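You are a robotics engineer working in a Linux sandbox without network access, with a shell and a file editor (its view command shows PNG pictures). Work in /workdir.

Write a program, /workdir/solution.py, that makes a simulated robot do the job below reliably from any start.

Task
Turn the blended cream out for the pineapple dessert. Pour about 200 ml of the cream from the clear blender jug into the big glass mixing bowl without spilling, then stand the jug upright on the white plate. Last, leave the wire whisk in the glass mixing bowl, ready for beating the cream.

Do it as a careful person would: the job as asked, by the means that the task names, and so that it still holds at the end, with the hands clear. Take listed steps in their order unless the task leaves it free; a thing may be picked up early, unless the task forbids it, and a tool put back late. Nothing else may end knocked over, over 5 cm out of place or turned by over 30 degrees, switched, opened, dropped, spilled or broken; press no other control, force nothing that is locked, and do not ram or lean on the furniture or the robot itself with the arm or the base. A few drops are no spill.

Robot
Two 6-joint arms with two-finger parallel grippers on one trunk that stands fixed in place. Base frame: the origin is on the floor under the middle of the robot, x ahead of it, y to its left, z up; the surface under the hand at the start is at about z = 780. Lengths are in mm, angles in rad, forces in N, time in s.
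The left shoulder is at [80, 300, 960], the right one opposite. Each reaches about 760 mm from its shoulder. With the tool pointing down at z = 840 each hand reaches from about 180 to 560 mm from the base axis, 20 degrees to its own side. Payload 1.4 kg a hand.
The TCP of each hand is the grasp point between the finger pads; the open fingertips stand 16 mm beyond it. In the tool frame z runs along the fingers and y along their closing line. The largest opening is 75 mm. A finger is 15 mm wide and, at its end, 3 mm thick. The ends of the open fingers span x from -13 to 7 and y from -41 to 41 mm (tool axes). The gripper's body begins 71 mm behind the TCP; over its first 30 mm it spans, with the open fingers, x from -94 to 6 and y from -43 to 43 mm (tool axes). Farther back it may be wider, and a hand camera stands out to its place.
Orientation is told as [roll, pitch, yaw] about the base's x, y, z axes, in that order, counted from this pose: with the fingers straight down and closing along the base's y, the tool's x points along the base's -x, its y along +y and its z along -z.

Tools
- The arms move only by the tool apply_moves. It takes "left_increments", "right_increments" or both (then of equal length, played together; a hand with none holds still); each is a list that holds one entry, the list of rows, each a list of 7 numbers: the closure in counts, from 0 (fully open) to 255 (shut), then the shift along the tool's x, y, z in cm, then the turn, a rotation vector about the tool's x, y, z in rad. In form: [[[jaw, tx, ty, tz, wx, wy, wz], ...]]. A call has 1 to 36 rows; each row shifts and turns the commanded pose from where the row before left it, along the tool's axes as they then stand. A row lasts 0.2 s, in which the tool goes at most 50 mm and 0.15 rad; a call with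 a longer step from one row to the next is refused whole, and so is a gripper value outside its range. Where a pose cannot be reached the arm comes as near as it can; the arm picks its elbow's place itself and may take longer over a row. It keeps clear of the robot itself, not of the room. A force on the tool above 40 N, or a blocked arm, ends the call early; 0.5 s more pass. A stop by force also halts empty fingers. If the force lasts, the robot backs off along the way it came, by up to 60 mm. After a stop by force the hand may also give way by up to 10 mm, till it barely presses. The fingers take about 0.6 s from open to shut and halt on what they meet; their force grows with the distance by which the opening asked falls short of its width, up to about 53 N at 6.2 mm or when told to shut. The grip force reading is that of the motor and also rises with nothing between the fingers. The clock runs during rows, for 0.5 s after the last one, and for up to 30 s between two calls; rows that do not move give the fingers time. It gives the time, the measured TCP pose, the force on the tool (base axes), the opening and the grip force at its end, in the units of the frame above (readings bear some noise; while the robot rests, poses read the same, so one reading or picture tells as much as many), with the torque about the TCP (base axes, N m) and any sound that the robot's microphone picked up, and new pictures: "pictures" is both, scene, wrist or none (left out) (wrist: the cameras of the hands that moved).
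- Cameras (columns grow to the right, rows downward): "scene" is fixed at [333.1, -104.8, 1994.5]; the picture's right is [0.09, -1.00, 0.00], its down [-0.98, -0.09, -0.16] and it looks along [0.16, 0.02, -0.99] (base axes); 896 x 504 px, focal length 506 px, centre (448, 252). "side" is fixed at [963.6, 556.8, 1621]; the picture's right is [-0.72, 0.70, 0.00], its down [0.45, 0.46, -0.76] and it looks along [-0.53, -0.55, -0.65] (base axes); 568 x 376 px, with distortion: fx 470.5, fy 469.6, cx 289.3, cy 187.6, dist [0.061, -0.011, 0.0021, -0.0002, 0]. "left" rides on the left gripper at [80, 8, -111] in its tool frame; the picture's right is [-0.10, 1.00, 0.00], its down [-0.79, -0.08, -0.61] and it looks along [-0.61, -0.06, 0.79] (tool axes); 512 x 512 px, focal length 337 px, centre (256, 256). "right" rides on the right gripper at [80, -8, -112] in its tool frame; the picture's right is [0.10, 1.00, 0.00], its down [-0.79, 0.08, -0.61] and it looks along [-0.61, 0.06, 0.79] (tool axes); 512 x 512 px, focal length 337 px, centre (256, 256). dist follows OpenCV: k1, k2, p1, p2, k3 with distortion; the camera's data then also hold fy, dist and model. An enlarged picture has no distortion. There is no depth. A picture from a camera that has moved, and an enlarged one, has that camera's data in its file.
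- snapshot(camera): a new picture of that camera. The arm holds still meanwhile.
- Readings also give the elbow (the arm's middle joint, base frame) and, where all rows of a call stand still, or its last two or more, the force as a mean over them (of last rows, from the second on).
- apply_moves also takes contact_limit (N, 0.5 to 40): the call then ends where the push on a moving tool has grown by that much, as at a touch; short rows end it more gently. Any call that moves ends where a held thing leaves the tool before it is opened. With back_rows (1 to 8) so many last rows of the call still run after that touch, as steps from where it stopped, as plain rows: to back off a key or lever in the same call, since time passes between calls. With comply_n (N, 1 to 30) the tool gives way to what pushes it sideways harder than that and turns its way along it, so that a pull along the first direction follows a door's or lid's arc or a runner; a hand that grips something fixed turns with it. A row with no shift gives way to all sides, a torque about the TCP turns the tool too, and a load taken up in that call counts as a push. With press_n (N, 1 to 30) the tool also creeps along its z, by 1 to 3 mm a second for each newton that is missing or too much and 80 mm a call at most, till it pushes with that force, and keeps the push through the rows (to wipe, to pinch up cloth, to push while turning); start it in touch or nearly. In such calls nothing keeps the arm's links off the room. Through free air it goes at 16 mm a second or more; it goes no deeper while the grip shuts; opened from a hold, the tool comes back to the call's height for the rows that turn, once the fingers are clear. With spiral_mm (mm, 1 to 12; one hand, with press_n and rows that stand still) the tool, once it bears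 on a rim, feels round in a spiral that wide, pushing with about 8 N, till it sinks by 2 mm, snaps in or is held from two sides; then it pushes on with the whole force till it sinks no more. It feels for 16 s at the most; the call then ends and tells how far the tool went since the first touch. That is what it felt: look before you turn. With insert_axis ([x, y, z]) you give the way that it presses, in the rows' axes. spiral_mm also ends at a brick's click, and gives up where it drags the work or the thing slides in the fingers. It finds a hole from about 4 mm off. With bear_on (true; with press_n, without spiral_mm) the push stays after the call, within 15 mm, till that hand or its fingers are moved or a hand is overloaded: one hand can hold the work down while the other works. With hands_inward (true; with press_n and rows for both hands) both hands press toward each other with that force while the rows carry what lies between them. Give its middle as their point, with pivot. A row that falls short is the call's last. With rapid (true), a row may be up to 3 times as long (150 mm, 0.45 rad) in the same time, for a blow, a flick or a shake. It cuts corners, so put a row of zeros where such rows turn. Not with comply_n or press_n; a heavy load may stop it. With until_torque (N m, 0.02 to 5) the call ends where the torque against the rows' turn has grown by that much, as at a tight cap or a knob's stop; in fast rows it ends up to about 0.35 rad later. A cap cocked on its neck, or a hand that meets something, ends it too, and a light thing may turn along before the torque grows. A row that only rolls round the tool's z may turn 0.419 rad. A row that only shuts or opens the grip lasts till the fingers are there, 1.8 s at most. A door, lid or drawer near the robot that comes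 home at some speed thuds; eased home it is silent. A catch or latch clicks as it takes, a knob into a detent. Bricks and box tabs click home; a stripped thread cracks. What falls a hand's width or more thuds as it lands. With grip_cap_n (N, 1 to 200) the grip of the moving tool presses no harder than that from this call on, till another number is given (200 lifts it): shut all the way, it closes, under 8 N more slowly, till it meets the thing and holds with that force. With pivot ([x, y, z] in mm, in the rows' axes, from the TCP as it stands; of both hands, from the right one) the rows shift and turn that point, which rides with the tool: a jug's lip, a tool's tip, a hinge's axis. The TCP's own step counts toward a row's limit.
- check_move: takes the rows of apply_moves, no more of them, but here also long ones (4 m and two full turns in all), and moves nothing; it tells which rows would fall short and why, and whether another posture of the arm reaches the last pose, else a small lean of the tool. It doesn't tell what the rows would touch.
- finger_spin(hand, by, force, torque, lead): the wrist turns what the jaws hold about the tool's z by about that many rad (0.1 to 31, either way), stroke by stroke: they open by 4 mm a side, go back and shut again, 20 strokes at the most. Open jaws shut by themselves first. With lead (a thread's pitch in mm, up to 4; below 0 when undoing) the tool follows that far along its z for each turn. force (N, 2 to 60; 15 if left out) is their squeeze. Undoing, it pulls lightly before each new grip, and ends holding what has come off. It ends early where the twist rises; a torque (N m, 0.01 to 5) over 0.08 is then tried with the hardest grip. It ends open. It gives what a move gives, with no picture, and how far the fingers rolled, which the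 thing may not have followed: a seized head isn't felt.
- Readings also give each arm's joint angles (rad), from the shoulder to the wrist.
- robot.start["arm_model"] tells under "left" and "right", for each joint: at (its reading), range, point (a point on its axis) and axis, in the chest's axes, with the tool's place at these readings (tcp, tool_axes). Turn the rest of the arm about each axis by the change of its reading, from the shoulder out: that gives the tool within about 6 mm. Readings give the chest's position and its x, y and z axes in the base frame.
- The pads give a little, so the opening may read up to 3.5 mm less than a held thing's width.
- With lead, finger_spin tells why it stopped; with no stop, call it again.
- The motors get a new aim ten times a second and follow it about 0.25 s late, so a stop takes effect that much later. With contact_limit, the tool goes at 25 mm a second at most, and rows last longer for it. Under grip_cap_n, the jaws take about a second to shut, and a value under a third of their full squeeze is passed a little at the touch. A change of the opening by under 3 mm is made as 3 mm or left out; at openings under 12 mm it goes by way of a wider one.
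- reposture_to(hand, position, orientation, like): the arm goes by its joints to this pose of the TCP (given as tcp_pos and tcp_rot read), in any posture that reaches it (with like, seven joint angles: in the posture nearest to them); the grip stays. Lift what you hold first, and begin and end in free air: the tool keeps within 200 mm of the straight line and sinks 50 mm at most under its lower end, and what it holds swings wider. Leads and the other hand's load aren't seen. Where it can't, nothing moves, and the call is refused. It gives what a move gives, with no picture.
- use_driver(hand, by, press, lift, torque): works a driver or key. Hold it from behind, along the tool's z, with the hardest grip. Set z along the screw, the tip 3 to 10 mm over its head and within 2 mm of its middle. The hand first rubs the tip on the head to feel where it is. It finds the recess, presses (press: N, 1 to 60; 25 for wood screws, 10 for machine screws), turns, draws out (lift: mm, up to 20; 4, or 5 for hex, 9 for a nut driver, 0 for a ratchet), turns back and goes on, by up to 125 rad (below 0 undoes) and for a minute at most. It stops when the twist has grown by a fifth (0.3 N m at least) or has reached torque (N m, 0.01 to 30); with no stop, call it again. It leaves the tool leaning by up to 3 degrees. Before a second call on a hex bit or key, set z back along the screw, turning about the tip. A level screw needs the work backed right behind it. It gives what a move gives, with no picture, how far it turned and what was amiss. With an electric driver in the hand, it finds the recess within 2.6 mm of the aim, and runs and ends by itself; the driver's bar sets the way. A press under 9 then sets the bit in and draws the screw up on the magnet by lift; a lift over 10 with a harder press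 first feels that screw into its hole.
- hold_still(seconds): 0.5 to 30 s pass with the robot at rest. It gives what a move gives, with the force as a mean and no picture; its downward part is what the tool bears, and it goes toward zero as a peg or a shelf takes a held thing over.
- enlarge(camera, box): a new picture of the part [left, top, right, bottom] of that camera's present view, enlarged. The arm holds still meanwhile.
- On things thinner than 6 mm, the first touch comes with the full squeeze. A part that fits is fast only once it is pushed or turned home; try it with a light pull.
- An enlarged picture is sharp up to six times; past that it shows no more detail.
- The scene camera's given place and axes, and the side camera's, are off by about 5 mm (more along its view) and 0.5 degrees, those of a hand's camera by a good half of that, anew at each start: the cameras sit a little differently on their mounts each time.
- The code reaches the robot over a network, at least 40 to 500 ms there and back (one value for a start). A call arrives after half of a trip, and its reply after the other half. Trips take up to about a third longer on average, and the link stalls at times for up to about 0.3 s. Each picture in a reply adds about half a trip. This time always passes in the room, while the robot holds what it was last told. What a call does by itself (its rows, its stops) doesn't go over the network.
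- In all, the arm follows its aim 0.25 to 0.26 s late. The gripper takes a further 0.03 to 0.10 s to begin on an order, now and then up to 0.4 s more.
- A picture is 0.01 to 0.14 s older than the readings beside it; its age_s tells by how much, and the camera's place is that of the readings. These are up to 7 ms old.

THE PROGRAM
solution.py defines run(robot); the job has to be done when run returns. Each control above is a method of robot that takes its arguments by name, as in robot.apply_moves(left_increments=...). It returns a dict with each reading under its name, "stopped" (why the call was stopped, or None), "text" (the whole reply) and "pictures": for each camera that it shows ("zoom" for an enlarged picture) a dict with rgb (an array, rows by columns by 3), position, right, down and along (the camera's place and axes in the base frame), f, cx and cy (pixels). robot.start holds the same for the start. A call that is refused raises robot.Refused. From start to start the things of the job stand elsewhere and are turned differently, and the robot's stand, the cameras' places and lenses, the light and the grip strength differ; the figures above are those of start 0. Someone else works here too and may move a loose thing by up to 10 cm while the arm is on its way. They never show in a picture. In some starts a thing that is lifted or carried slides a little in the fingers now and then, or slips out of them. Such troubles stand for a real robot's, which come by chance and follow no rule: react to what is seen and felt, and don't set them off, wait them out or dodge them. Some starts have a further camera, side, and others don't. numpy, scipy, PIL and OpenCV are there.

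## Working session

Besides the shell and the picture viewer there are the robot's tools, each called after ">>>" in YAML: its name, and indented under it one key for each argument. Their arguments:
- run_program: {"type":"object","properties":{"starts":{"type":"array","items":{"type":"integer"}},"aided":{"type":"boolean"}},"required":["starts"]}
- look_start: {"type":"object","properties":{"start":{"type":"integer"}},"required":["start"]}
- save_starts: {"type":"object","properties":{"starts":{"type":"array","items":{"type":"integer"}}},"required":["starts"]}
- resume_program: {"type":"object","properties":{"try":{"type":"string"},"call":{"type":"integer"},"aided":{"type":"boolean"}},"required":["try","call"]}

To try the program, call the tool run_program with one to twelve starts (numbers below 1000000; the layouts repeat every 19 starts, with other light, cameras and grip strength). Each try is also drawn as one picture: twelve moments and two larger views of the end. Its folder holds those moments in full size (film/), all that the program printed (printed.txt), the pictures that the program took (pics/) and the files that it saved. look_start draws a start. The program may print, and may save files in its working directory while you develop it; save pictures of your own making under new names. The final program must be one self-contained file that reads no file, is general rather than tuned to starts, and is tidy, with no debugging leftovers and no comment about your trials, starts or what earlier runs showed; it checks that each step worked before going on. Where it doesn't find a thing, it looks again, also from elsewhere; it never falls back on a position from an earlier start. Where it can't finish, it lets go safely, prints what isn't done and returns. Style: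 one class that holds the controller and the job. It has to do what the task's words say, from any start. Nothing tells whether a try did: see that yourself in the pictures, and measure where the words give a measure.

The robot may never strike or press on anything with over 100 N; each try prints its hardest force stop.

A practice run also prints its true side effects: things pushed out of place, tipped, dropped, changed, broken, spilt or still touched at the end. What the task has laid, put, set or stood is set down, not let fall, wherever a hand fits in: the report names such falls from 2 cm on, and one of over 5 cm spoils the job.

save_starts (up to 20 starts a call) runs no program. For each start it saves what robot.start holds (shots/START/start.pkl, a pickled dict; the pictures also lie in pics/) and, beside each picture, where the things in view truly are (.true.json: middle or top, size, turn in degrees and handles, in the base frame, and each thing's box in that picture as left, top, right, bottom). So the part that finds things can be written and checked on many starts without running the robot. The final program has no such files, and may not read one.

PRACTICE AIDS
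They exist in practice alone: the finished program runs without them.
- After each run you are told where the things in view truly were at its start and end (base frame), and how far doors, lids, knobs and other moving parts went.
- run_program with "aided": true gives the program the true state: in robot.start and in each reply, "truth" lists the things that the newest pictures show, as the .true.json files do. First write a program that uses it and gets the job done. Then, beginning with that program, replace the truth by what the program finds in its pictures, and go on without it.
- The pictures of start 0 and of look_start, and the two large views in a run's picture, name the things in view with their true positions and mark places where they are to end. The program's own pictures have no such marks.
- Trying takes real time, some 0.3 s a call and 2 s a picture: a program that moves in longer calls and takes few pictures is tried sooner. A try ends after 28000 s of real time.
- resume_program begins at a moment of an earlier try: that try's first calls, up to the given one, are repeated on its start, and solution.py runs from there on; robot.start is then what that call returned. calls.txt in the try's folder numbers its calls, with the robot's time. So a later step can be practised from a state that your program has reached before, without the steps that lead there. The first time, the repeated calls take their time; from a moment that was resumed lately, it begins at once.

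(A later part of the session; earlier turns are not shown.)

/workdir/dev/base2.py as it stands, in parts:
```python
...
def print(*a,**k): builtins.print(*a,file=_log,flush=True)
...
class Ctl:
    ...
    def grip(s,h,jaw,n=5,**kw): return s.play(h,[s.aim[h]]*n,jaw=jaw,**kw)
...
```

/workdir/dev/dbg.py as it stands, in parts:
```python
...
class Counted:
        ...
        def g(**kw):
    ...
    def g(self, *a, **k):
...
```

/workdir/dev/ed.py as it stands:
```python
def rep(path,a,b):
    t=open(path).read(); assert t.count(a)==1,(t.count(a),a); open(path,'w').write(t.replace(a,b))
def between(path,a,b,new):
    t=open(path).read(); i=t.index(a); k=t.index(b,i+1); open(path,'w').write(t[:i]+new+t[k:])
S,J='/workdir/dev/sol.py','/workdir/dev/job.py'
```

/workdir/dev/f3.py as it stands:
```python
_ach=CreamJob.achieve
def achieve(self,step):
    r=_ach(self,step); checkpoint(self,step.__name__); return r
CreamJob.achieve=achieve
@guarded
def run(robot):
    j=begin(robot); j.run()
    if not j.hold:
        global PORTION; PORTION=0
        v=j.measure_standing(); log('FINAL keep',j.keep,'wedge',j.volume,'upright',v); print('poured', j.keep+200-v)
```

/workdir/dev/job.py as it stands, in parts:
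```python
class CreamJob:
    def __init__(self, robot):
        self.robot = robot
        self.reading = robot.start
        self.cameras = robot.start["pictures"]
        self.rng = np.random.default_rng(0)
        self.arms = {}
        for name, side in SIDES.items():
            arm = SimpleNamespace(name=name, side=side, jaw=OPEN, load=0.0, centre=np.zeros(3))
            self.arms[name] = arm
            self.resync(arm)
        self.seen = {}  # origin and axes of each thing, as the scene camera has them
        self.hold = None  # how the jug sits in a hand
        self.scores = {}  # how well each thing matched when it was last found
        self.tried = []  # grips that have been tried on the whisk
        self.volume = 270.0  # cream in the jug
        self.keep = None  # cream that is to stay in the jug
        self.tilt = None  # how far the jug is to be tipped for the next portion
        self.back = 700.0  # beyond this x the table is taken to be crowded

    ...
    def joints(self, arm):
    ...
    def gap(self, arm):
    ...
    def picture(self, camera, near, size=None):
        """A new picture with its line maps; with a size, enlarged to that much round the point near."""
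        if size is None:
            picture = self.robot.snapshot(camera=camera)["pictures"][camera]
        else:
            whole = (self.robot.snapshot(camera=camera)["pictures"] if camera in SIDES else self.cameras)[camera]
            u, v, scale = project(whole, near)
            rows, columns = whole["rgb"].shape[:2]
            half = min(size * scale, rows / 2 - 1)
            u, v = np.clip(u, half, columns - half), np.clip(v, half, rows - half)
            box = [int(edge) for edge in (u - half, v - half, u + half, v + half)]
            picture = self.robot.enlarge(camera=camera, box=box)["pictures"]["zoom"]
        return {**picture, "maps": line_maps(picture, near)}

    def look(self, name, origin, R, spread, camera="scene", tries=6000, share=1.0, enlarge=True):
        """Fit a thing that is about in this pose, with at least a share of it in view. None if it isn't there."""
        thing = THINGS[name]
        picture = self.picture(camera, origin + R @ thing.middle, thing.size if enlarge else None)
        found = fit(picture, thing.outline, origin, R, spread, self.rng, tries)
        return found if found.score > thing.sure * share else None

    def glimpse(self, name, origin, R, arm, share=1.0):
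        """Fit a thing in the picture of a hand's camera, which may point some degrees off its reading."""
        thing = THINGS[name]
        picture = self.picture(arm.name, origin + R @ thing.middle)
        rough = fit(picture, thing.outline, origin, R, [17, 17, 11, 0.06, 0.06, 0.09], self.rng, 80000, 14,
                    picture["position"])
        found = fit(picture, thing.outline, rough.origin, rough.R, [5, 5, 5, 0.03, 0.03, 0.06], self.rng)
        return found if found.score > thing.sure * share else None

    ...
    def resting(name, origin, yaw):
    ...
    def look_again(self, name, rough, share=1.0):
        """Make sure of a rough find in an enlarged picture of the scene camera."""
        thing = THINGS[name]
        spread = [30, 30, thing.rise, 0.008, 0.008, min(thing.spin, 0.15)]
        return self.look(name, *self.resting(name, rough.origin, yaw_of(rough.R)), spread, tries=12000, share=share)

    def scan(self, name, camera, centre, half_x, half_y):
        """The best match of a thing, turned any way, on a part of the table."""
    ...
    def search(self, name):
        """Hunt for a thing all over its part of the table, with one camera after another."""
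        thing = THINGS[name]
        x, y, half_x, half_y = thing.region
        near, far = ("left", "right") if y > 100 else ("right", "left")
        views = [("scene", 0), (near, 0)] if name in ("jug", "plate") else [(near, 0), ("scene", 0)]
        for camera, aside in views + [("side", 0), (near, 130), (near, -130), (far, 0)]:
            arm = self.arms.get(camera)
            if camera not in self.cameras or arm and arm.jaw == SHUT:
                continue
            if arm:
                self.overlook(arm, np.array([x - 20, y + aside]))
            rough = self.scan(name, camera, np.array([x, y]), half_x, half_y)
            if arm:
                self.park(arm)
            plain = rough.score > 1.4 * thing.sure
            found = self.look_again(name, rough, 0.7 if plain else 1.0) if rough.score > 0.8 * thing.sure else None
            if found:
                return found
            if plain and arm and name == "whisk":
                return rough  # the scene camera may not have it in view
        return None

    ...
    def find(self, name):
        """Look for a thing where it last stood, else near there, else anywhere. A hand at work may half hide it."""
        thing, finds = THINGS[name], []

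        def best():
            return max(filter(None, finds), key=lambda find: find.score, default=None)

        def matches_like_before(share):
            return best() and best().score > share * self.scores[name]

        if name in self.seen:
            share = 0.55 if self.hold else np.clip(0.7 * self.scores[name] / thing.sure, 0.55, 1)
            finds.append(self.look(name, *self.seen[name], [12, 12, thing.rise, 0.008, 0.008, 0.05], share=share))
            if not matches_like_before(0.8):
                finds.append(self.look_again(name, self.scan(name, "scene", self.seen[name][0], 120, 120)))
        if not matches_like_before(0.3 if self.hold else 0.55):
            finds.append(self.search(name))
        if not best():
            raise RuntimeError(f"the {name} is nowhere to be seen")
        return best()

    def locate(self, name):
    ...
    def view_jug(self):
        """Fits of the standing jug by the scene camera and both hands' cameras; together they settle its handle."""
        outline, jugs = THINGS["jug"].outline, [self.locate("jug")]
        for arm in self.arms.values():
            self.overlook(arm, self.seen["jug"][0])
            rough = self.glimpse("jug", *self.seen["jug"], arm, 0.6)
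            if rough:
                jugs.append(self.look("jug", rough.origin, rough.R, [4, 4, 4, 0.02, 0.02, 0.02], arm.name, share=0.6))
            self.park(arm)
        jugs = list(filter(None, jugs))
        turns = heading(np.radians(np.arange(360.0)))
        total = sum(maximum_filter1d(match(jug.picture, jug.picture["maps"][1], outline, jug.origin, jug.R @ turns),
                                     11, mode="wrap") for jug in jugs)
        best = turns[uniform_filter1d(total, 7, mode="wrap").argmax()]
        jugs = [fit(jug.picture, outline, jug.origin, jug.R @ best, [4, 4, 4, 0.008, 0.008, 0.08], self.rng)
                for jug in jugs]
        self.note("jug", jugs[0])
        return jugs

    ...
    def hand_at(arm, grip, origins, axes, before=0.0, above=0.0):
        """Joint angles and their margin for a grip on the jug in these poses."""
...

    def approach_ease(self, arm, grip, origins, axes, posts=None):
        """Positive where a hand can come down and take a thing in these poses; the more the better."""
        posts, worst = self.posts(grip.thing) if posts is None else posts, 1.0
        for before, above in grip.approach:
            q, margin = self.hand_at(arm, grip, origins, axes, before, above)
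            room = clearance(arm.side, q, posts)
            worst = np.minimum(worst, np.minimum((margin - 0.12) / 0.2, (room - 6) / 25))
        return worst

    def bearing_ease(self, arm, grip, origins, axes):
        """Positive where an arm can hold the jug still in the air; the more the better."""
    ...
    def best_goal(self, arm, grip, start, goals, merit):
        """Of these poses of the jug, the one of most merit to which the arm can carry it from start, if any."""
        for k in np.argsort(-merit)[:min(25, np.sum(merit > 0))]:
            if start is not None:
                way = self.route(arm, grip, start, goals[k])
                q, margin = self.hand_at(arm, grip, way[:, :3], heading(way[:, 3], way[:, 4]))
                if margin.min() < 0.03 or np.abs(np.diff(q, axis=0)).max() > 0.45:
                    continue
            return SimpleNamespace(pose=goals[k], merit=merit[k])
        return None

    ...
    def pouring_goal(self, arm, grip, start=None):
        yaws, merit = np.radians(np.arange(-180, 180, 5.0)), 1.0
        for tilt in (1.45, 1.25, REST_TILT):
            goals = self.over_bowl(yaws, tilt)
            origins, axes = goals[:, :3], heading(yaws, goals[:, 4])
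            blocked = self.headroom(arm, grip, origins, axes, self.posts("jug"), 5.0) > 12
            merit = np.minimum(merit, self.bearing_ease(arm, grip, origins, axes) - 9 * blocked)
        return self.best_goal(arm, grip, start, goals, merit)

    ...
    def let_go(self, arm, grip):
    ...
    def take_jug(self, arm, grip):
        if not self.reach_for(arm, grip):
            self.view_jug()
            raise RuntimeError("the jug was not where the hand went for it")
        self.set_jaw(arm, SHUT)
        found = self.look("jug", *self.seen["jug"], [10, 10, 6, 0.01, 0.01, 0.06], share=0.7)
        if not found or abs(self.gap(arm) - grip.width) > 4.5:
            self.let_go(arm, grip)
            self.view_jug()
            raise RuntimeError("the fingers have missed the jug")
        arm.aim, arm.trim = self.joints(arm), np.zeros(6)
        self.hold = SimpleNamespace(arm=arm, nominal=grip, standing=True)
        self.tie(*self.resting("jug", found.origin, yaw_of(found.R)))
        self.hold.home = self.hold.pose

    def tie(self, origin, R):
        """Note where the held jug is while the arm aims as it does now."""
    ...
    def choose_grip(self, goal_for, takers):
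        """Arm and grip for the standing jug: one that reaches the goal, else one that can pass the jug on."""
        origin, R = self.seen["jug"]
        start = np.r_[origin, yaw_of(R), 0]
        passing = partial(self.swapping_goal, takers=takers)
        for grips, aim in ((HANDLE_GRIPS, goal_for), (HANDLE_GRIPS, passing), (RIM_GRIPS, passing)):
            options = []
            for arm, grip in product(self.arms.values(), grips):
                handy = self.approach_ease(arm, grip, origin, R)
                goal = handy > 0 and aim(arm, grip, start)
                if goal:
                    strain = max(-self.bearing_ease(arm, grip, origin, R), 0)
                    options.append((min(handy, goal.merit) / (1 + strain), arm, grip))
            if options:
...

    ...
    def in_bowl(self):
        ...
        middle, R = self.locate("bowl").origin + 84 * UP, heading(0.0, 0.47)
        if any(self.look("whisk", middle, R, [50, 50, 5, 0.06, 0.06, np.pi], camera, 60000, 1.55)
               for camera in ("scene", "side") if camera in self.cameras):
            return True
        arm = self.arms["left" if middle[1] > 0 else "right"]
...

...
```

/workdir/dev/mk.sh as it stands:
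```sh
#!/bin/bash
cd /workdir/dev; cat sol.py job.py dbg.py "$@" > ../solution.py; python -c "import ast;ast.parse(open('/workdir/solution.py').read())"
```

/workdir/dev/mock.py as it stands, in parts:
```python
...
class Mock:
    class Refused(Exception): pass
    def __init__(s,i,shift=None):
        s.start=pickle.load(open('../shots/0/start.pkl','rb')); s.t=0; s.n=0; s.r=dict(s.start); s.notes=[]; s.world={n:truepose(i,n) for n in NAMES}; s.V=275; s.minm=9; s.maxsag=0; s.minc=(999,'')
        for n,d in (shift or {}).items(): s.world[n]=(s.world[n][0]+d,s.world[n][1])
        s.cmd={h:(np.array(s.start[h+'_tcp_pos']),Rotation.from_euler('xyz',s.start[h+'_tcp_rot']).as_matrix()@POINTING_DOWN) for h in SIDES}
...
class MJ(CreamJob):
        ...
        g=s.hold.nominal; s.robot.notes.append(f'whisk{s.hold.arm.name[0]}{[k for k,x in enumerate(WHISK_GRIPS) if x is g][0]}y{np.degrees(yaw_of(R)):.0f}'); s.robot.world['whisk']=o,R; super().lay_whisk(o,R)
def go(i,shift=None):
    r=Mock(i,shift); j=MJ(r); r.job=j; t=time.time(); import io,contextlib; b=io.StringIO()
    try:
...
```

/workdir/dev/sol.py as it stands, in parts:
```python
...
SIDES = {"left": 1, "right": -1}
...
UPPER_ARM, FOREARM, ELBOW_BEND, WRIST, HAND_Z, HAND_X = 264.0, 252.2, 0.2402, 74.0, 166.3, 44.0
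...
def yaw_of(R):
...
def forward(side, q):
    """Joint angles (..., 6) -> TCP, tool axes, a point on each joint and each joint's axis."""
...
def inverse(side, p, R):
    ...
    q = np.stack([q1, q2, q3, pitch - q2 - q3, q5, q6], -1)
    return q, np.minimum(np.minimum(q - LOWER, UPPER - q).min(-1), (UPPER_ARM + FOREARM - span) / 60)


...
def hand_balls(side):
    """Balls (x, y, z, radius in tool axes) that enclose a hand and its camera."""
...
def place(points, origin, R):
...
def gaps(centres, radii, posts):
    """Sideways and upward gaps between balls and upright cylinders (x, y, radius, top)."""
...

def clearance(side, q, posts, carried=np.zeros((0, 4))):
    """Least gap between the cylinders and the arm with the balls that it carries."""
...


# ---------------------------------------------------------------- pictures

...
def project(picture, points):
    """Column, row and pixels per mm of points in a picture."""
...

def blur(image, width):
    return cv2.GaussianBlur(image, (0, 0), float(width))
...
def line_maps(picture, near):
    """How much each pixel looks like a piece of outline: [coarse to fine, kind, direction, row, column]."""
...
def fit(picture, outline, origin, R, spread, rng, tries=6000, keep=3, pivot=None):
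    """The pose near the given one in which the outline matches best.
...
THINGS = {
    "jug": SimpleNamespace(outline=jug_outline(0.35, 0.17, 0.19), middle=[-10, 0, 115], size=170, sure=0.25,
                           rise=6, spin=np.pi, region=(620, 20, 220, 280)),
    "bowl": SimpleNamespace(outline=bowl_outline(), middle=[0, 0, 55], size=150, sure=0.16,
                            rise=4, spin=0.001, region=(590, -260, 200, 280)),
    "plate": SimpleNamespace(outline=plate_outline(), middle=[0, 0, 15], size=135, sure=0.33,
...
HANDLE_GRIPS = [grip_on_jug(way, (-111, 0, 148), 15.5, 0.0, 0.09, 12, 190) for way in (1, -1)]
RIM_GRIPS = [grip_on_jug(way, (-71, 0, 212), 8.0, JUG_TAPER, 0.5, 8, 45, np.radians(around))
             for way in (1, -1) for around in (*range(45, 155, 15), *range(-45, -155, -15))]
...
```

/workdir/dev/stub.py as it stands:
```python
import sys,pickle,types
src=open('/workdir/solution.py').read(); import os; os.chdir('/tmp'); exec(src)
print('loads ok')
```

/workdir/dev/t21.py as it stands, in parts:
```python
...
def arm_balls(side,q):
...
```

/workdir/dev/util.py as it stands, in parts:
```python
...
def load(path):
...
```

```bash
cd /workdir/dev; python - <<'E'
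from ed import *
between(S,"def clearance(side, q, posts","# ---------------------------------------------------------------- pictures",'''def arm_balls(side, q, carried=np.zeros((0, 4))):
    """Centres and radii of balls that enclose an arm, its hand and what that carries."""
    p, R, points, _ = forward(side, q)
    balls = np.vstack([hand_balls(side), carried])
    t = np.linspace(0.25, 1, 4)[:, None]
    links = [points[..., k, None, :] * (1 - t) + points[..., k + 1, None, :] * t for k in (1, 2)]
    return np.concatenate([place(balls, p, R)] + links, -2), np.r_[balls[:, 3], np.full(8, 42.0)]


def clearance(side, q, posts, carried=np.zeros((0, 4))):
    """Least gap between the cylinders and the arm with the balls that it carries."""
    return np.maximum(*gaps(*arm_balls(side, q, carried), posts)).min((-1, -2))


''')
rep(S,"def blur(image, width):",'''def in_sight(picture, points, centres, radii):
    """Which of the points lie within a picture and behind none of the balls."""
    u, v, scale = project(picture, points)
    ball_u, ball_v, ball_scale = (a[..., None, :] for a in project(picture, centres))
    covered = np.hypot(u[..., None] - ball_u, v[..., None] - ball_v) < radii * ball_scale
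    rows, columns = picture["rgb"].shape[:2]
    return (u > 0) & (u < columns) & (v > 0) & (v < rows) & ~(covered & (ball_scale > scale[..., None])).any(-1)


def blur(image, width):''')
rep(S,"(UPPER_ARM + FOREARM - span) / 60)","(UPPER_ARM + FOREARM + 7 - span) / 120)")
rep(J,"""        self.rng = np.random.default_rng(0)
""","""        self.shifts = {camera: np.zeros(3) for camera in self.cameras}  # make the fixed cameras agree
        self.rng = np.random.default_rng(0)
""")
rep(J,'''        return {**picture, "maps": line_maps(picture, near)}
''','''        return {**picture, "position": picture["position"] + self.shifts[camera], "maps": line_maps(picture, near)}

    def views(self, name, origins, axes, **joints):
        """The share of a thing that each fixed camera sees past the arms, as they stand or with the joints given."""
        outline, views = THINGS[name].outline, {}
        points, weights = place(outline, origins, axes), np.abs(outline[:, 9])
        for camera in self.cameras.keys() - SIDES:
            left, right = (in_sight(self.cameras[camera], points, *arm_balls(arm.side, joints.get(arm.name, arm.aim)))
                           for arm in self.arms.values())
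            views[camera] = (left & right) @ weights / weights.sum()
        return views

    def fixed_cameras(self, name, origin, R):
        """The fixed cameras in the order in which to ask them: the scene camera first, unless its view is poor."""
        views = self.views(name, origin, R)
        return sorted(views, key=lambda camera: -views[camera] - 0.25 * (camera == "scene"))
''')
between(J,"    def look(self, name","    def glimpse(",'''    def look(self, name, origin, R, spread, camera=None, tries=6000, share=1.0, enlarge=True):
        """Fit a thing that is about in this pose, with at least a share of it in view. None if it isn't there."""
        thing = THINGS[name]
        for camera in [camera] if camera else self.fixed_cameras(name, origin, R):
            picture = self.picture(camera, origin + R @ thing.middle, thing.size if enlarge else None)
            found = fit(picture, thing.outline, origin, R, spread, self.rng, tries)
            if found.score > thing.sure * share:
                return found
        return None

''')
rep(J,'"""Make sure of a rough find in an enlarged picture of the scene camera."""','"""Make sure of a rough find in an enlarged picture of a fixed camera."""')
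rep(J,"return rough  # the scene camera may not have it in view","return rough  # the fixed cameras may not have it in view")
rep(J,"""                finds.append(self.look_again(name, self.scan(name, "scene", self.seen[name][0], 120, 120)))
""","""                camera = self.fixed_cameras(name, *self.seen[name])[0]
                finds.append(self.look_again(name, self.scan(name, camera, self.seen[name][0], 120, 120)))
""")
rep(J,'''        """Fits of the standing jug by the scene camera and both hands' cameras; together they settle its handle."""
        outline, jugs = THINGS["jug"].outline, [self.locate("jug")]
''','''        """Fits of the standing jug by every camera; together they settle where its handle points."""
        outline, jugs = THINGS["jug"].outline, [self.locate("jug")]
        side = "side" in self.cameras and self.look("jug", jugs[0].origin, jugs[0].R,
                                                    [12, 12, 12, 0.01, 0.01, 0.03], "side", 12000)
        if side:
            self.shifts["side"] += jugs[0].origin - side.origin
            jugs.append(side)
''')
rep(J,"""        if not found or abs(self.gap(arm) - grip.width) > 4.5:
            self.let_go(arm, grip)
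            self.view_jug()
            raise RuntimeError("the fingers have missed the jug")
""","""        if abs(self.gap(arm) - grip.width) > 4.5:
            self.let_go(arm, grip)
            self.view_jug()
            raise RuntimeError("the fingers have missed the jug")
""")
rep(J,"""        found = self.look("jug", *self.seen["jug"], [10, 10, 6, 0.01, 0.01, 0.06], share=0.7)
""","")
rep(J,"""        self.tie(*self.resting("jug", found.origin, yaw_of(found.R)))
""","""        found = self.look("jug", *self.seen["jug"], [10, 10, 6, 0.01, 0.01, 0.06], share=0.7)
        self.tie(*(self.resting("jug", found.origin, yaw_of(found.R)) if found else self.seen["jug"]))
""")
rep(J,"""        if any(self.look("whisk", middle, R, [50, 50, 5, 0.06, 0.06, np.pi], camera, 60000, 1.55)
               for camera in ("scene", "side") if camera in self.cameras):
""","""        if self.look("whisk", middle, R, [50, 50, 5, 0.06, 0.06, np.pi], tries=60000, share=1.55):
""")
rep(J,"""            merit = np.minimum(merit, self.bearing_ease(arm, grip, origins, axes) - 9 * blocked)
""","""            views = self.views("jug", origins, axes, **{arm.name: self.hand_at(arm, grip, origins, axes)[0]})
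            shown = (2 * np.max(list(views.values()), 0) - 0.3).clip(0.02)
            merit = np.minimum(merit, np.minimum(self.bearing_ease(arm, grip, origins, axes) - 9 * blocked, shown))
""")
rep(J,"""    def approach_ease(self, arm, grip, origins, axes, posts=None):""","""    def approach_ease(self, arm, grip, origins, axes, posts=None, slack=0.0):""")
rep(J,"np.minimum((margin - 0.12) / 0.2, (room - 6) / 25))","np.minimum((margin - 0.12 + slack) / 0.2, (room - 6 + 40 * slack) / 25))")
rep(J,"""        for grips, aim in ((HANDLE_GRIPS, goal_for), (HANDLE_GRIPS, passing), (RIM_GRIPS, passing)):
""","""        plans = (HANDLE_GRIPS, goal_for), (HANDLE_GRIPS, passing), (RIM_GRIPS, passing)
        for slack, (grips, aim) in product((0.0, 0.07, 0.15), plans):
""")
rep(J,"handy = self.approach_ease(arm, grip, origin, R)\n","handy = self.approach_ease(arm, grip, origin, R, slack=slack)\n")
rep(J,"if margin.min() < 0.03 or","if margin.min() < min(0.03, margin[0] - 0.04) or")
E
grep -n "margin" job.py | head -20
python - <<'E'
from ed import *
p='/workdir/dev/mock.py'
rep(p,"def __init__(s,i,shift=None):","def __init__(s,i,shift=None,cam=None):")
rep(p,"        for n,d in (shift","        if cam: s.start['pictures']={**{k:s.start['pictures'][k] for k in SIDES},**{k:v for k,v in cam.items() if k!='id'}}\n        for n,d in (shift")
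rep(p,"def go(i,shift=None):\n    r=Mock(i,shift)","def go(i,shift=None,cam=None):\n    r=Mock(i,shift,cam)")
E
(python mock.py 0 2 4 6 8 10 12 14 16 18 > /tmp/o0 &  python mock.py 1 3 5 7 9 11 13 15 17 > /tmp/o1; wait); cat /tmp/o0 /tmp/o1 | sort -n | cut -c1-170
```

```text
306:        """Joint angles and their margin for a grip on the jug in these poses."""
314:            q, margin = self.hand_at(arm, grip, origins, axes, before, above)
316:            worst = np.minimum(worst, np.minimum((margin - 0.12 + slack) / 0.2, (room - 6 + 40 * slack) / 25))
321:        q, margin = self.hand_at(arm, grip, origins, axes)
324:        return np.minimum(np.minimum((margin - 0.14) / 0.2, (MAX_SAG - sag) / 20), 1.0)
358:                q, margin = self.hand_at(arm, grip, way[:, :3], heading(way[:, 3], way[:, 4]))
359:                if margin.min() < min(0.03, margin[0] - 0.04) or np.abs(np.diff(q, axis=0)).max() > 0.45:
0  taker+ down(500,-100,-100) takel+ down(468,302,-119) whiskr5y108 V73 t255 n76 m0.09 sag40 c(70, 'park') cpu2 
1  taker+ down(494,236,20) whiskr2y77 V73 t205 n60 m0.09 sag68 c(65, 'carry_whisk') cpu1 
2  takel- down!(650,25,80) taker- down(650,0,59) takel- down(570,210,100) whiskr7y118 V73 t301 n91 m0.09 sag66 c(41, 'park') cpu3 
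3  takel- down(575,50,90) taker- down(575,25,70) takel- down(533,309,105) whiskr5y112 V73 t306 n91 m0.09 sag67 c(74, 'park') cpu3 
4  taker- down(482,248,80) whiskr5y98 V73 t206 n61 m0.09 sag65 c(58, 'carry_whisk') cpu1 
5  taker+ down(550,-25,-80) takel+ down(457,320,-105) whiskr5y-118 V73 t254 n75 m0.09 sag54 c(82, 'park') cpu2 
6  taker+ down(481,249,25) whiskr5y114 V73 t206 n61 m0.09 sag65 c(89, 'park') cpu1 
7  takelRIM down(575,25,110) taker- down(575,0,70) takel- down(629,239,119) whiskr2y-87 V73 t300 n90 m0.09 sag68 c(37, 'carry_whisk') cpu8 
8  taker+ down!(575,175,-50) takel+ down(502,357,-105) whiskr2y-67 V73 t248 n74 m0.09 sag43 c(26, 'carry_whisk') cpu2 
9  taker- down(575,-100,59) takel- down(518,316,105) whiskl9y-105 whiskr15y122 V73 t308 n95 m0.09 sag59 c(38, 'carry_whisk') cpu4 
10  takel+ down(459,363,-105) whiskr5y-108 V73 t203 n60 m0.09 sag56 c(68, 'carry_whisk') cpu1 
11  takelRIM down(600,175,110) taker- down(600,125,70) takel- down(494,347,105) whiskr15y-114 V73 t299 n90 m0.09 sag68 c(39, 'park') cpu6 
12  taker+ down(600,-100,-100) takel+ down(588,282,-119) whiskr7y-118 V73 t254 n75 m0.09 sag49 c(45, 'park') cpu2 
13  taker- down(442,204,170) whiskr5y-118 V73 t205 n60 m0.09 sag59 c(69, 'carry_whisk') cpu2 
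14  taker- down(600,0,70) takel- down(556,293,110) whiskr18y-90 V73 t257 n76 m0.09 sag69 c(23, 'carry_whisk') cpu2 
15  taker- down(525,150,80) takel- down(461,344,105) whiskr5y98 V73 t255 n76 m0.09 sag67 c(81, 'park') cpu2 
16  takel+ down!(575,25,-70) taker+ down(575,25,-70) takel+ down(571,275,-119) whiskr7y-108 V73 t297 n89 m0.09 sag66 c(44, 'park') cpu4 
17  takel+ down!(600,-100,-90) taker+ down(600,-100,-90) takel+ down(482,307,-119) whiskr2y-87 V73 t301 n89 m0.09 sag55 c(60, 'carry_whisk') cpu4 
18  taker+ down(550,0,-90) takel+ down(485,338,-105) whiskr5y-108 V73 t254 n75 m0.09 sag48 c(76, 'park') cpu2 
```

```bash
cd /workdir/dev; cat > t25.py <<'E'
__name__='x'; exec(open('mock.py').read())
C=pickle.load(open('cams.pkl','rb')); REC={}
_look=MJ.look
def look(s,name,o,R,*a,**k):
    f=sys._getframe(1).f_code.co_name; g=sys._getframe(2).f_code.co_name; h=sys._getframe(3).f_code.co_name
    if not(len(a)>1 and a[1] in SIDES) and f!='glimpse':
        key=(name,f if f not in('see_held','find') else g if g!='locate' else h)
        REC[key]=min(REC.get(key,1),max(s.views(name,o,R).values()))
    return _look(s,name,o,R,*a,**k)
MJ.look=look
mode=sys.argv[1]; g=np.random.default_rng(1)
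odd=[e for e in C if e['scene']['position'][0]<450]
for e in odd:
    if mode=='noside': e={k:v for k,v in e.items() if k!='side'}
    for i in g.choice(19,3,replace=False):
        REC.clear(); ok,t=go(int(i),cam=e)
        bad='; '.join('%s %s %.2f'%(*k,v) for k,v in REC.items() if v<.45)
        if bad or not ok: print(mode,e['id'],i,ok,bad,flush=True)
E
(python t25.py side > /tmp/o0 &  python t25.py noside > /tmp/o1; wait); cat /tmp/o0 /tmp/o1
python - <<'E'
import sys
sys.argv=['x']; __name__='x'; exec(open('mock.py').read())
for d in ([4,10,0],[15,15,0],[15,-10,0],[25,0,0],[30,20,0]): print(go(14,{'jug':np.array(d,float)})[1][:220].replace('array',''))
E
```

```text
noside 0 8 True bowl confirm 0.43
noside 0 14 True bowl confirm 0.39
noside 1007 11 True bowl confirm 0.43
noside 1012 14 True bowl confirm 0.41
noside 1015 8 True jug set_down 0.37
noside 1015 5 True jug set_down 0.33
noside 1017 8 True jug set_down 0.41
noside 1017 18 True jug take_jug 0.44; jug set_down 0.37
noside 1018 3 True jug take_jug 0.27
noside 1018 16 True jug take_jug 0.34; jug set_down 0.30
noside 17 13 True jug watch_lip 0.39; bowl confirm 0.45
noside 22 3 True jug watch_lip 0.44
noside 24 7 True bowl confirm 0.35
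noside 32 8 True bowl confirm 0.38
noside 32 16 True bowl confirm 0.41
noside 32 13 True bowl confirm 0.44
noside 4 7 True plate confirm 0.33
noside 5 10 True bowl confirm 0.43
noside 48 12 True jug take_jug 0.28; jug watch_lip 0.31; jug set_down 0.39
noside 48 2 True jug reach_for 0.43; whisk fetch_jug 0.33; jug watch_lip 0.19; whisk take_whisk 0.33
noside 48 0 True jug take_jug 0.22; jug watch_lip 0.00; bowl confirm 0.23; jug set_down 0.24; bowl fetch_jug 0.23; whisk fetch_jug 0.30; bowl place_whisk 0.23; whisk take_whisk 0.30
14 {'jug': ([ 4., 10.,  0.])} taker- down(600,0,70) takel- down(556,293,110) whiskr18y-90 V73 t257 n76 m0.07 sag69 c(23, 'carry_whisk') cpu2 
14 {'jug': ([15., 15.,  0.])} taker- down!(675,75,100) taker- down(600,0,70) takel- down(556,293,110) whiskr18y-90 V73 t300 n90 m0.07 sag69 c(23, 'carry_whisk') cpu3 
14 {'jug': ([ 15., -10.,   0.])} taker- down(600,0,70) takel- down(556,293,110) whiskr18y-90 V73 t257 n76 m0.07 sag69 c(23, 'carry_whisk') cpu2 
14 {'jug': ([25.,  0.,  0.])}  V275 t35 n4 m0.09 sag0 c(999, '') cpu8 Stopped because no hand can get at the jug. Not done: pouring the crea
14 {'jug': ([30., 20.,  0.])}  V275 t35 n4 m0.09 sag0 c(999, '') cpu5 Stopped because no hand can get at the jug. Not done: pouring the crea
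```

```bash
cd /workdir/dev; python pours.py 033 | cut -c1-200; grep -h "RAISED\|stopped" ../runs/033_start{23,30,32,39,40,41,47,50}/log.txt | sort | uniq -c; ./mk.sh f3.py; python stub.py | tail -1; cp sol.py sol_034.py; cp job.py job_034.py
```

```text
033_start23 U264 [74.5 75.3 77.1 ~77 W77/0.43] [77.7 77.6 77.7 ~67 W63/0.39] U58 | bowl [0.265] [0.255, 0.256] 0.251
033_start30 U255 [76.9 76.9 77.2 ~75 W73/0.35] [73.9 76.3 78.5 ~54 W63/0.31] [77.3 78.6 79.0 ~46 W55/0.31] U48 | bowl [0.211] [0.252, 0.268] 0.211
033_start32 U254 [75.9 76.9 77.3 ~74 W89/0.19] [77.7 77.8 78.5 ~54 W71/0.21] U55 | bowl [0.375] [0.233, 0.246] 0.133
033_start39 U247 [77.0 77.3 77.7 ~67 W65/0.18] [75.2 77.5 78.7 ~50 W53/0.18] U51 | bowl [0.221] [0.299, 0.324] 0.221
033_start40 U293 [74.3 74.8 75.8 ~101 W103/0.33] [73.4 75.3 76.2 ~94 W103/0.34] [74.8 76.2 76.7 ~84 W83/0.35] U84 | bowl [0.196] [0.272, 0.284] 0.196
033_start41 U287 [74.2 74.9 75.2 ~113 W118/0.36] [76.2 76.3 76.7 ~84 W88/0.35] U89 | bowl [0.203] [0.261, 0.261] 0.203
033_start47 U275 [72.5 74.4 75.9 ~99 W105/0.38] [76.4 77.1 77.7 ~67 W73/0.39] U67 | bowl [0.208] [0.264, 0.285] 0.208
033_start48 U258 U259 | bowl [0.251] [0.251, 0.249] 0.247
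033_start50 U288 [71.8 73.8 75.1 ~115 W121/0.32] [74.0 75.8 76.6 ~86 W91/0.29] U88 | bowl [0.243] [0.252, 0.259] 0.22
033_start52 U288 U285 | bowl [0.222] [0.237, 0.239] 0.222
      1   !! RAISED the whisk has been moved
loads ok
```

>>> run_program:
  starts: [48,52,1003,1007,1012,1015,1017,1018]
  aided: true

```text
start 48: the program ran to its end; ended at 395 s after 147 calls; force stops 0; side effects: none; picture: runs/035_start48/film.png
truly, at the start (base frame, mm): blender jug middle [609.0, 102.0, 891.0], turned -100.0 degrees; glass mixing bowl middle [570.0, -170.0, 830.0], turned -90.0 degrees; side plate middle [459.0, 363.0, 790.0], turned -168.0 degrees; whisk middle [392.0, -41.0, 807.0], turned -90.0 degrees; teaspoon middle [742.0, 274.0, 834.0], turned -75.0 degrees; small black cup middle [748.0, 245.0, 808.0], turned -90.0 degrees; drinking glass middle [758.0, -140.0, 826.0], turned -90.0 degrees; filler cap middle [715.0, 550.0, 801.0], turned -70.0 degrees; blender lid middle [715.0, 550.0, 792.0], turned -70.0 degrees; blender speed dial middle [757.0, 59.0, 857.0], turned to 0.0 degrees (shut 0.0, open 135.0); pulse button middle [763.0, 54.0, 818.0], slid to -0.0 (shut 0.0, open 3.0)
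truly, at the end (base frame, mm): blender jug middle [465.0, 390.0, 897.0], turned -104.0 degrees; glass mixing bowl middle [570.0, -170.0, 830.0], turned -90.0 degrees; side plate middle [459.0, 363.0, 790.0], turned -168.0 degrees; whisk middle [564.0, -116.0, 864.0], turned -75.0 degrees
truly, parts that move: blender speed dial turns from 0 (shut) to 135 (open) degrees: 0 at the start, 0 to 0 on the way, 0 at the end; pulse button slides from 0 (shut) to 3 (open) mm: -0 at the start, -0 to -0 on the way, -0 at the end; jug safety pin slides from 0 (shut) to 5 (open) mm: -0 at the start, -0 to -0 on the way, -0 at the end
The cream is poured, the jug stands on the plate and the whisk lies in the bowl.
poured 200.0

start 52: the program ran to its end; ended at 767 s after 293 calls; force stops 0; side effects: none; picture: runs/035_start52/film.png
truly, at the start (base frame, mm): blender jug middle [751.0, 30.0, 891.0], turned 95.0 degrees; glass mixing bowl middle [670.0, -220.0, 830.0], turned -90.0 degrees; side plate middle [556.0, 293.0, 790.0], turned -174.0 degrees; whisk middle [488.0, -55.0, 807.0], turned 99.0 degrees
truly, at the end (base frame, mm): blender jug middle [654.0, 63.0, 891.0], turned 104.0 degrees; glass mixing bowl middle [670.0, -220.0, 830.0], turned -90.0 degrees; side plate middle [556.0, 293.0, 790.0], turned -174.0 degrees; whisk middle [488.0, -55.0, 807.0], turned 99.0 degrees
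truly, parts that move: blender speed dial turns from 0 (shut) to 135 (open) degrees: 0 at the start, 0 to 0 on the way, 0 at the end; pulse button slides from 0 (shut) to 3 (open) mm: -0 at the start, -0 to -0 on the way, -0 at the end; jug safety pin slides from 0 (shut) to 5 (open) mm: -0 at the start, -0 to -0 on the way, -0 at the end
Stopped because the jug was not where the hand went for it. Not done: standing the jug on the plate, leaving the whisk in the bowl, checking that the jug still stands on the plate.
poured 196.0

start 1003: the program ran to its end; ended at 412 s after 168 calls; force stops 0; side effects: none; picture: runs/035_start1003/film.png
truly, at the start (base frame, mm): blender jug middle [562.0, -2.0, 891.0], turned 112.0 degrees; glass mixing bowl middle [565.0, -343.0, 830.0], turned -8.0 degrees; side plate middle [461.0, 344.0, 790.0], turned -82.0 degrees; whisk middle [410.0, -30.0, 807.0], turned -90.0 degrees; teaspoon middle [742.0, 224.0, 834.0], turned -75.0 degrees; small black cup middle [748.0, 195.0, 808.0], turned -90.0 degrees; drinking glass middle [758.0, -190.0, 826.0], turned -90.0 degrees; filler cap middle [715.0, 500.0, 801.0], turned -70.0 degrees; blender lid middle [715.0, 500.0, 792.0], turned -70.0 degrees
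truly, at the end (base frame, mm): blender jug middle [460.0, 330.0, 897.0], turned 109.0 degrees; glass mixing bowl middle [565.0, -343.0, 830.0], turned -8.0 degrees; side plate middle [461.0, 344.0, 790.0], turned -82.0 degrees; whisk middle [570.0, -394.0, 869.0], turned 96.0 degrees
truly, parts that move: blender speed dial turns from 0 (shut) to 135 (open) degrees: 0 at the start, 0 to 0 on the way, 0 at the end; pulse button slides from 0 (shut) to 3 (open) mm: -0 at the start, -0 to -0 on the way, -0 at the end; jug safety pin slides from 0 (shut) to 5 (open) mm: -0 at the start, -0 to -0 on the way, -0 at the end
The cream is poured, the jug stands on the plate and the whisk lies in the bowl.
poured 211.0

start 1007: the program ran to its end; ended at 469 s after 178 calls; force stops 0; side effects: none; picture: runs/035_start1007/film.png
truly, at the start (base frame, mm): blender jug middle [615.0, -49.0, 891.0], turned -38.0 degrees; glass mixing bowl middle [581.0, -351.0, 830.0], turned 175.0 degrees; side plate middle [468.0, 302.0, 790.0], turned 151.0 degrees; whisk middle [372.0, -78.0, 807.0], turned -91.0 degrees; filler cap middle [715.0, 450.0, 801.0], turned -70.0 degrees; blender lid middle [715.0, 450.0, 792.0], turned -70.0 degrees; drinking glass middle [758.0, -240.0, 826.0], turned -90.0 degrees; teaspoon middle [742.0, 174.0, 834.0], turned -75.0 degrees; small black cup middle [748.0, 145.0, 808.0], turned -90.0 degrees; blender speed dial middle [757.0, -41.0, 857.0], turned to 0.0 degrees (shut 0.0, open 135.0); pulse button middle [763.0, -46.0, 818.0], slid to -0.0 (shut 0.0, open 3.0)
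truly, at the end (base frame, mm): blender jug middle [476.0, 317.0, 897.0], turned -119.0 degrees; glass mixing bowl middle [581.0, -351.0, 830.0], turned 175.0 degrees; side plate middle [468.0, 302.0, 790.0], turned 151.0 degrees; whisk middle [602.0, -398.0, 869.0], turned 107.0 degrees
truly, parts that move: blender speed dial turns from 0 (shut) to 135 (open) degrees: 0 at the start, 0 to 0 on the way, 0 at the end; pulse button slides from 0 (shut) to 3 (open) mm: -0 at the start, -0 to -0 on the way, -0 at the end; jug safety pin slides from 0 (shut) to 5 (open) mm: -0 at the start, -0 to -0 on the way, -0 at the end; kitchen scale tare button slides from 0 (shut) to 2 (open) mm: -0 at the start, -0 to -0 on the way, -0 at the end
The cream is poured, the jug stands on the plate and the whisk lies in the bowl.
poured 198.0

start 1012: the program ran to its end; ended at 412 s after 168 calls; force stops 0; side effects: none; picture: runs/035_start1012/film.png
truly, at the start (base frame, mm): blender jug middle [638.0, 4.0, 891.0], turned -79.0 degrees; glass mixing bowl middle [583.0, -256.0, 830.0], turned 177.0 degrees; side plate middle [457.0, 320.0, 790.0], turned -130.0 degrees; whisk middle [410.0, -30.0, 807.0], turned -90.0 degrees; teaspoon middle [742.0, 224.0, 834.0], turned -75.0 degrees; small black cup middle [748.0, 195.0, 808.0], turned -90.0 degrees; drinking glass middle [758.0, -190.0, 826.0], turned -90.0 degrees; filler cap middle [715.0, 500.0, 801.0], turned -70.0 degrees; blender lid middle [715.0, 500.0, 792.0], turned -70.0 degrees
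truly, at the end (base frame, mm): blender jug middle [464.0, 343.0, 897.0], turned -105.0 degrees; glass mixing bowl middle [583.0, -256.0, 830.0], turned 177.0 degrees; side plate middle [457.0, 320.0, 790.0], turned -130.0 degrees; whisk middle [618.0, -302.0, 871.0], turned 104.0 degrees
truly, parts that move: blender speed dial turns from 0 (shut) to 135 (open) degrees: 0 at the start, 0 to 0 on the way, 0 at the end; pulse button slides from 0 (shut) to 3 (open) mm: -0 at the start, -0 to -0 on the way, -0 at the end; jug safety pin slides from 0 (shut) to 5 (open) mm: -0 at the start, -0 to -0 on the way, -0 at the end
The cream is poured, the jug stands on the plate and the whisk lies in the bowl.
poured 206.0

start 1015: the program ran to its end; ended at 214 s after 99 calls; force stops 0; side effects: none; picture: runs/035_start1015/film.png
truly, at the start (base frame, mm): blender jug middle [671.0, 76.0, 891.0], turned -19.0 degrees; glass mixing bowl middle [620.0, -170.0, 830.0], turned -90.0 degrees; side plate middle [502.0, 357.0, 790.0], turned 161.0 degrees; whisk middle [447.0, 8.0, 807.0], turned 83.0 degrees; teaspoon middle [792.0, 274.0, 834.0], turned -75.0 degrees; small black cup middle [798.0, 245.0, 808.0], turned -90.0 degrees; drinking glass middle [808.0, -140.0, 826.0], turned -90.0 degrees
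truly, at the end (base frame, mm): blender jug middle [705.0, 79.0, 891.0], turned -36.0 degrees; glass mixing bowl middle [620.0, -170.0, 830.0], turned -90.0 degrees; side plate middle [502.0, 357.0, 790.0], turned 161.0 degrees; whisk middle [447.0, 8.0, 807.0], turned 83.0 degrees
truly, parts that move: blender speed dial turns from 0 (shut) to 135 (open) degrees: 0 at the start, 0 to 0 on the way, 0 at the end; pulse button slides from 0 (shut) to 3 (open) mm: -0 at the start, -0 to -0 on the way, -0 at the end; jug safety pin slides from 0 (shut) to 5 (open) mm: -0 at the start, -0 to -0 on the way, -0 at the end
Stopped because no hand can get at the jug. Not done: pouring the cream, standing the jug on the plate, leaving the whisk in the bowl, checking that the jug still stands on the plate.
poured 3.0

start 1017: the program ran to its end; ended at 357 s after 143 calls; force stops 0; side effects: none; picture: runs/035_start1017/film.png
truly, at the start (base frame, mm): blender jug middle [609.0, 102.0, 891.0], turned -100.0 degrees; glass mixing bowl middle [570.0, -170.0, 830.0], turned -90.0 degrees; side plate middle [459.0, 363.0, 790.0], turned -168.0 degrees; whisk middle [392.0, -41.0, 807.0], turned -90.0 degrees; teaspoon middle [742.0, 274.0, 834.0], turned -75.0 degrees; small black cup middle [748.0, 245.0, 808.0], turned -90.0 degrees; drinking glass middle [758.0, -140.0, 826.0], turned -90.0 degrees; filler cap middle [715.0, 550.0, 801.0], turned -70.0 degrees; blender lid middle [715.0, 550.0, 792.0], turned -70.0 degrees; blender speed dial middle [757.0, 59.0, 857.0], turned to 0.0 degrees (shut 0.0, open 135.0); pulse button middle [763.0, 54.0, 818.0], slid to -0.0 (shut 0.0, open 3.0)
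truly, at the end (base frame, mm): blender jug middle [472.0, 384.0, 897.0], turned -104.0 degrees; glass mixing bowl middle [570.0, -170.0, 830.0], turned -90.0 degrees; side plate middle [459.0, 363.0, 790.0], turned -168.0 degrees; whisk middle [591.0, -218.0, 869.0], turned 119.0 degrees
truly, parts that move: blender speed dial turns from 0 (shut) to 135 (open) degrees: 0 at the start, 0 to 0 on the way, 0 at the end; pulse button slides from 0 (shut) to 3 (open) mm: -0 at the start, -0 to -0 on the way, -0 at the end; jug safety pin slides from 0 (shut) to 5 (open) mm: -0 at the start, -0 to -0 on the way, -0 at the end
The cream is poured, the jug stands on the plate and the whisk lies in the bowl.
poured 201.0

start 1018: the program ran to its end; ended at 618 s after 223 calls; force stops 0; side effects: none; picture: runs/035_start1018/film.png
truly, at the start (base frame, mm): blender jug middle [680.0, 70.0, 891.0], turned 175.0 degrees; glass mixing bowl middle [620.0, -170.0, 830.0], turned -90.0 degrees; side plate middle [494.0, 347.0, 790.0], turned -74.0 degrees; whisk middle [460.0, 20.0, 807.0], turned -90.0 degrees; teaspoon middle [792.0, 274.0, 834.0], turned -75.0 degrees; small black cup middle [798.0, 245.0, 808.0], turned -90.0 degrees; drinking glass middle [808.0, -140.0, 826.0], turned -90.0 degrees
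truly, at the end (base frame, mm): blender jug middle [489.0, 330.0, 897.0], turned 106.0 degrees; glass mixing bowl middle [620.0, -170.0, 830.0], turned -90.0 degrees; side plate middle [494.0, 347.0, 790.0], turned -74.0 degrees; whisk middle [632.0, -222.0, 867.0], turned 94.0 degrees
truly, parts that move: blender speed dial turns from 0 (shut) to 135 (open) degrees: 0 at the start, 0 to 0 on the way, 0 at the end; pulse button slides from 0 (shut) to 3 (open) mm: -0 at the start, -0 to -0 on the way, -0 at the end; jug safety pin slides from 0 (shut) to 5 (open) mm: -0 at the start, -0 to -0 on the way, -0 at the end
The cream is poured, the jug stands on the plate and the whisk lies in the bowl.
poured 210.0
```

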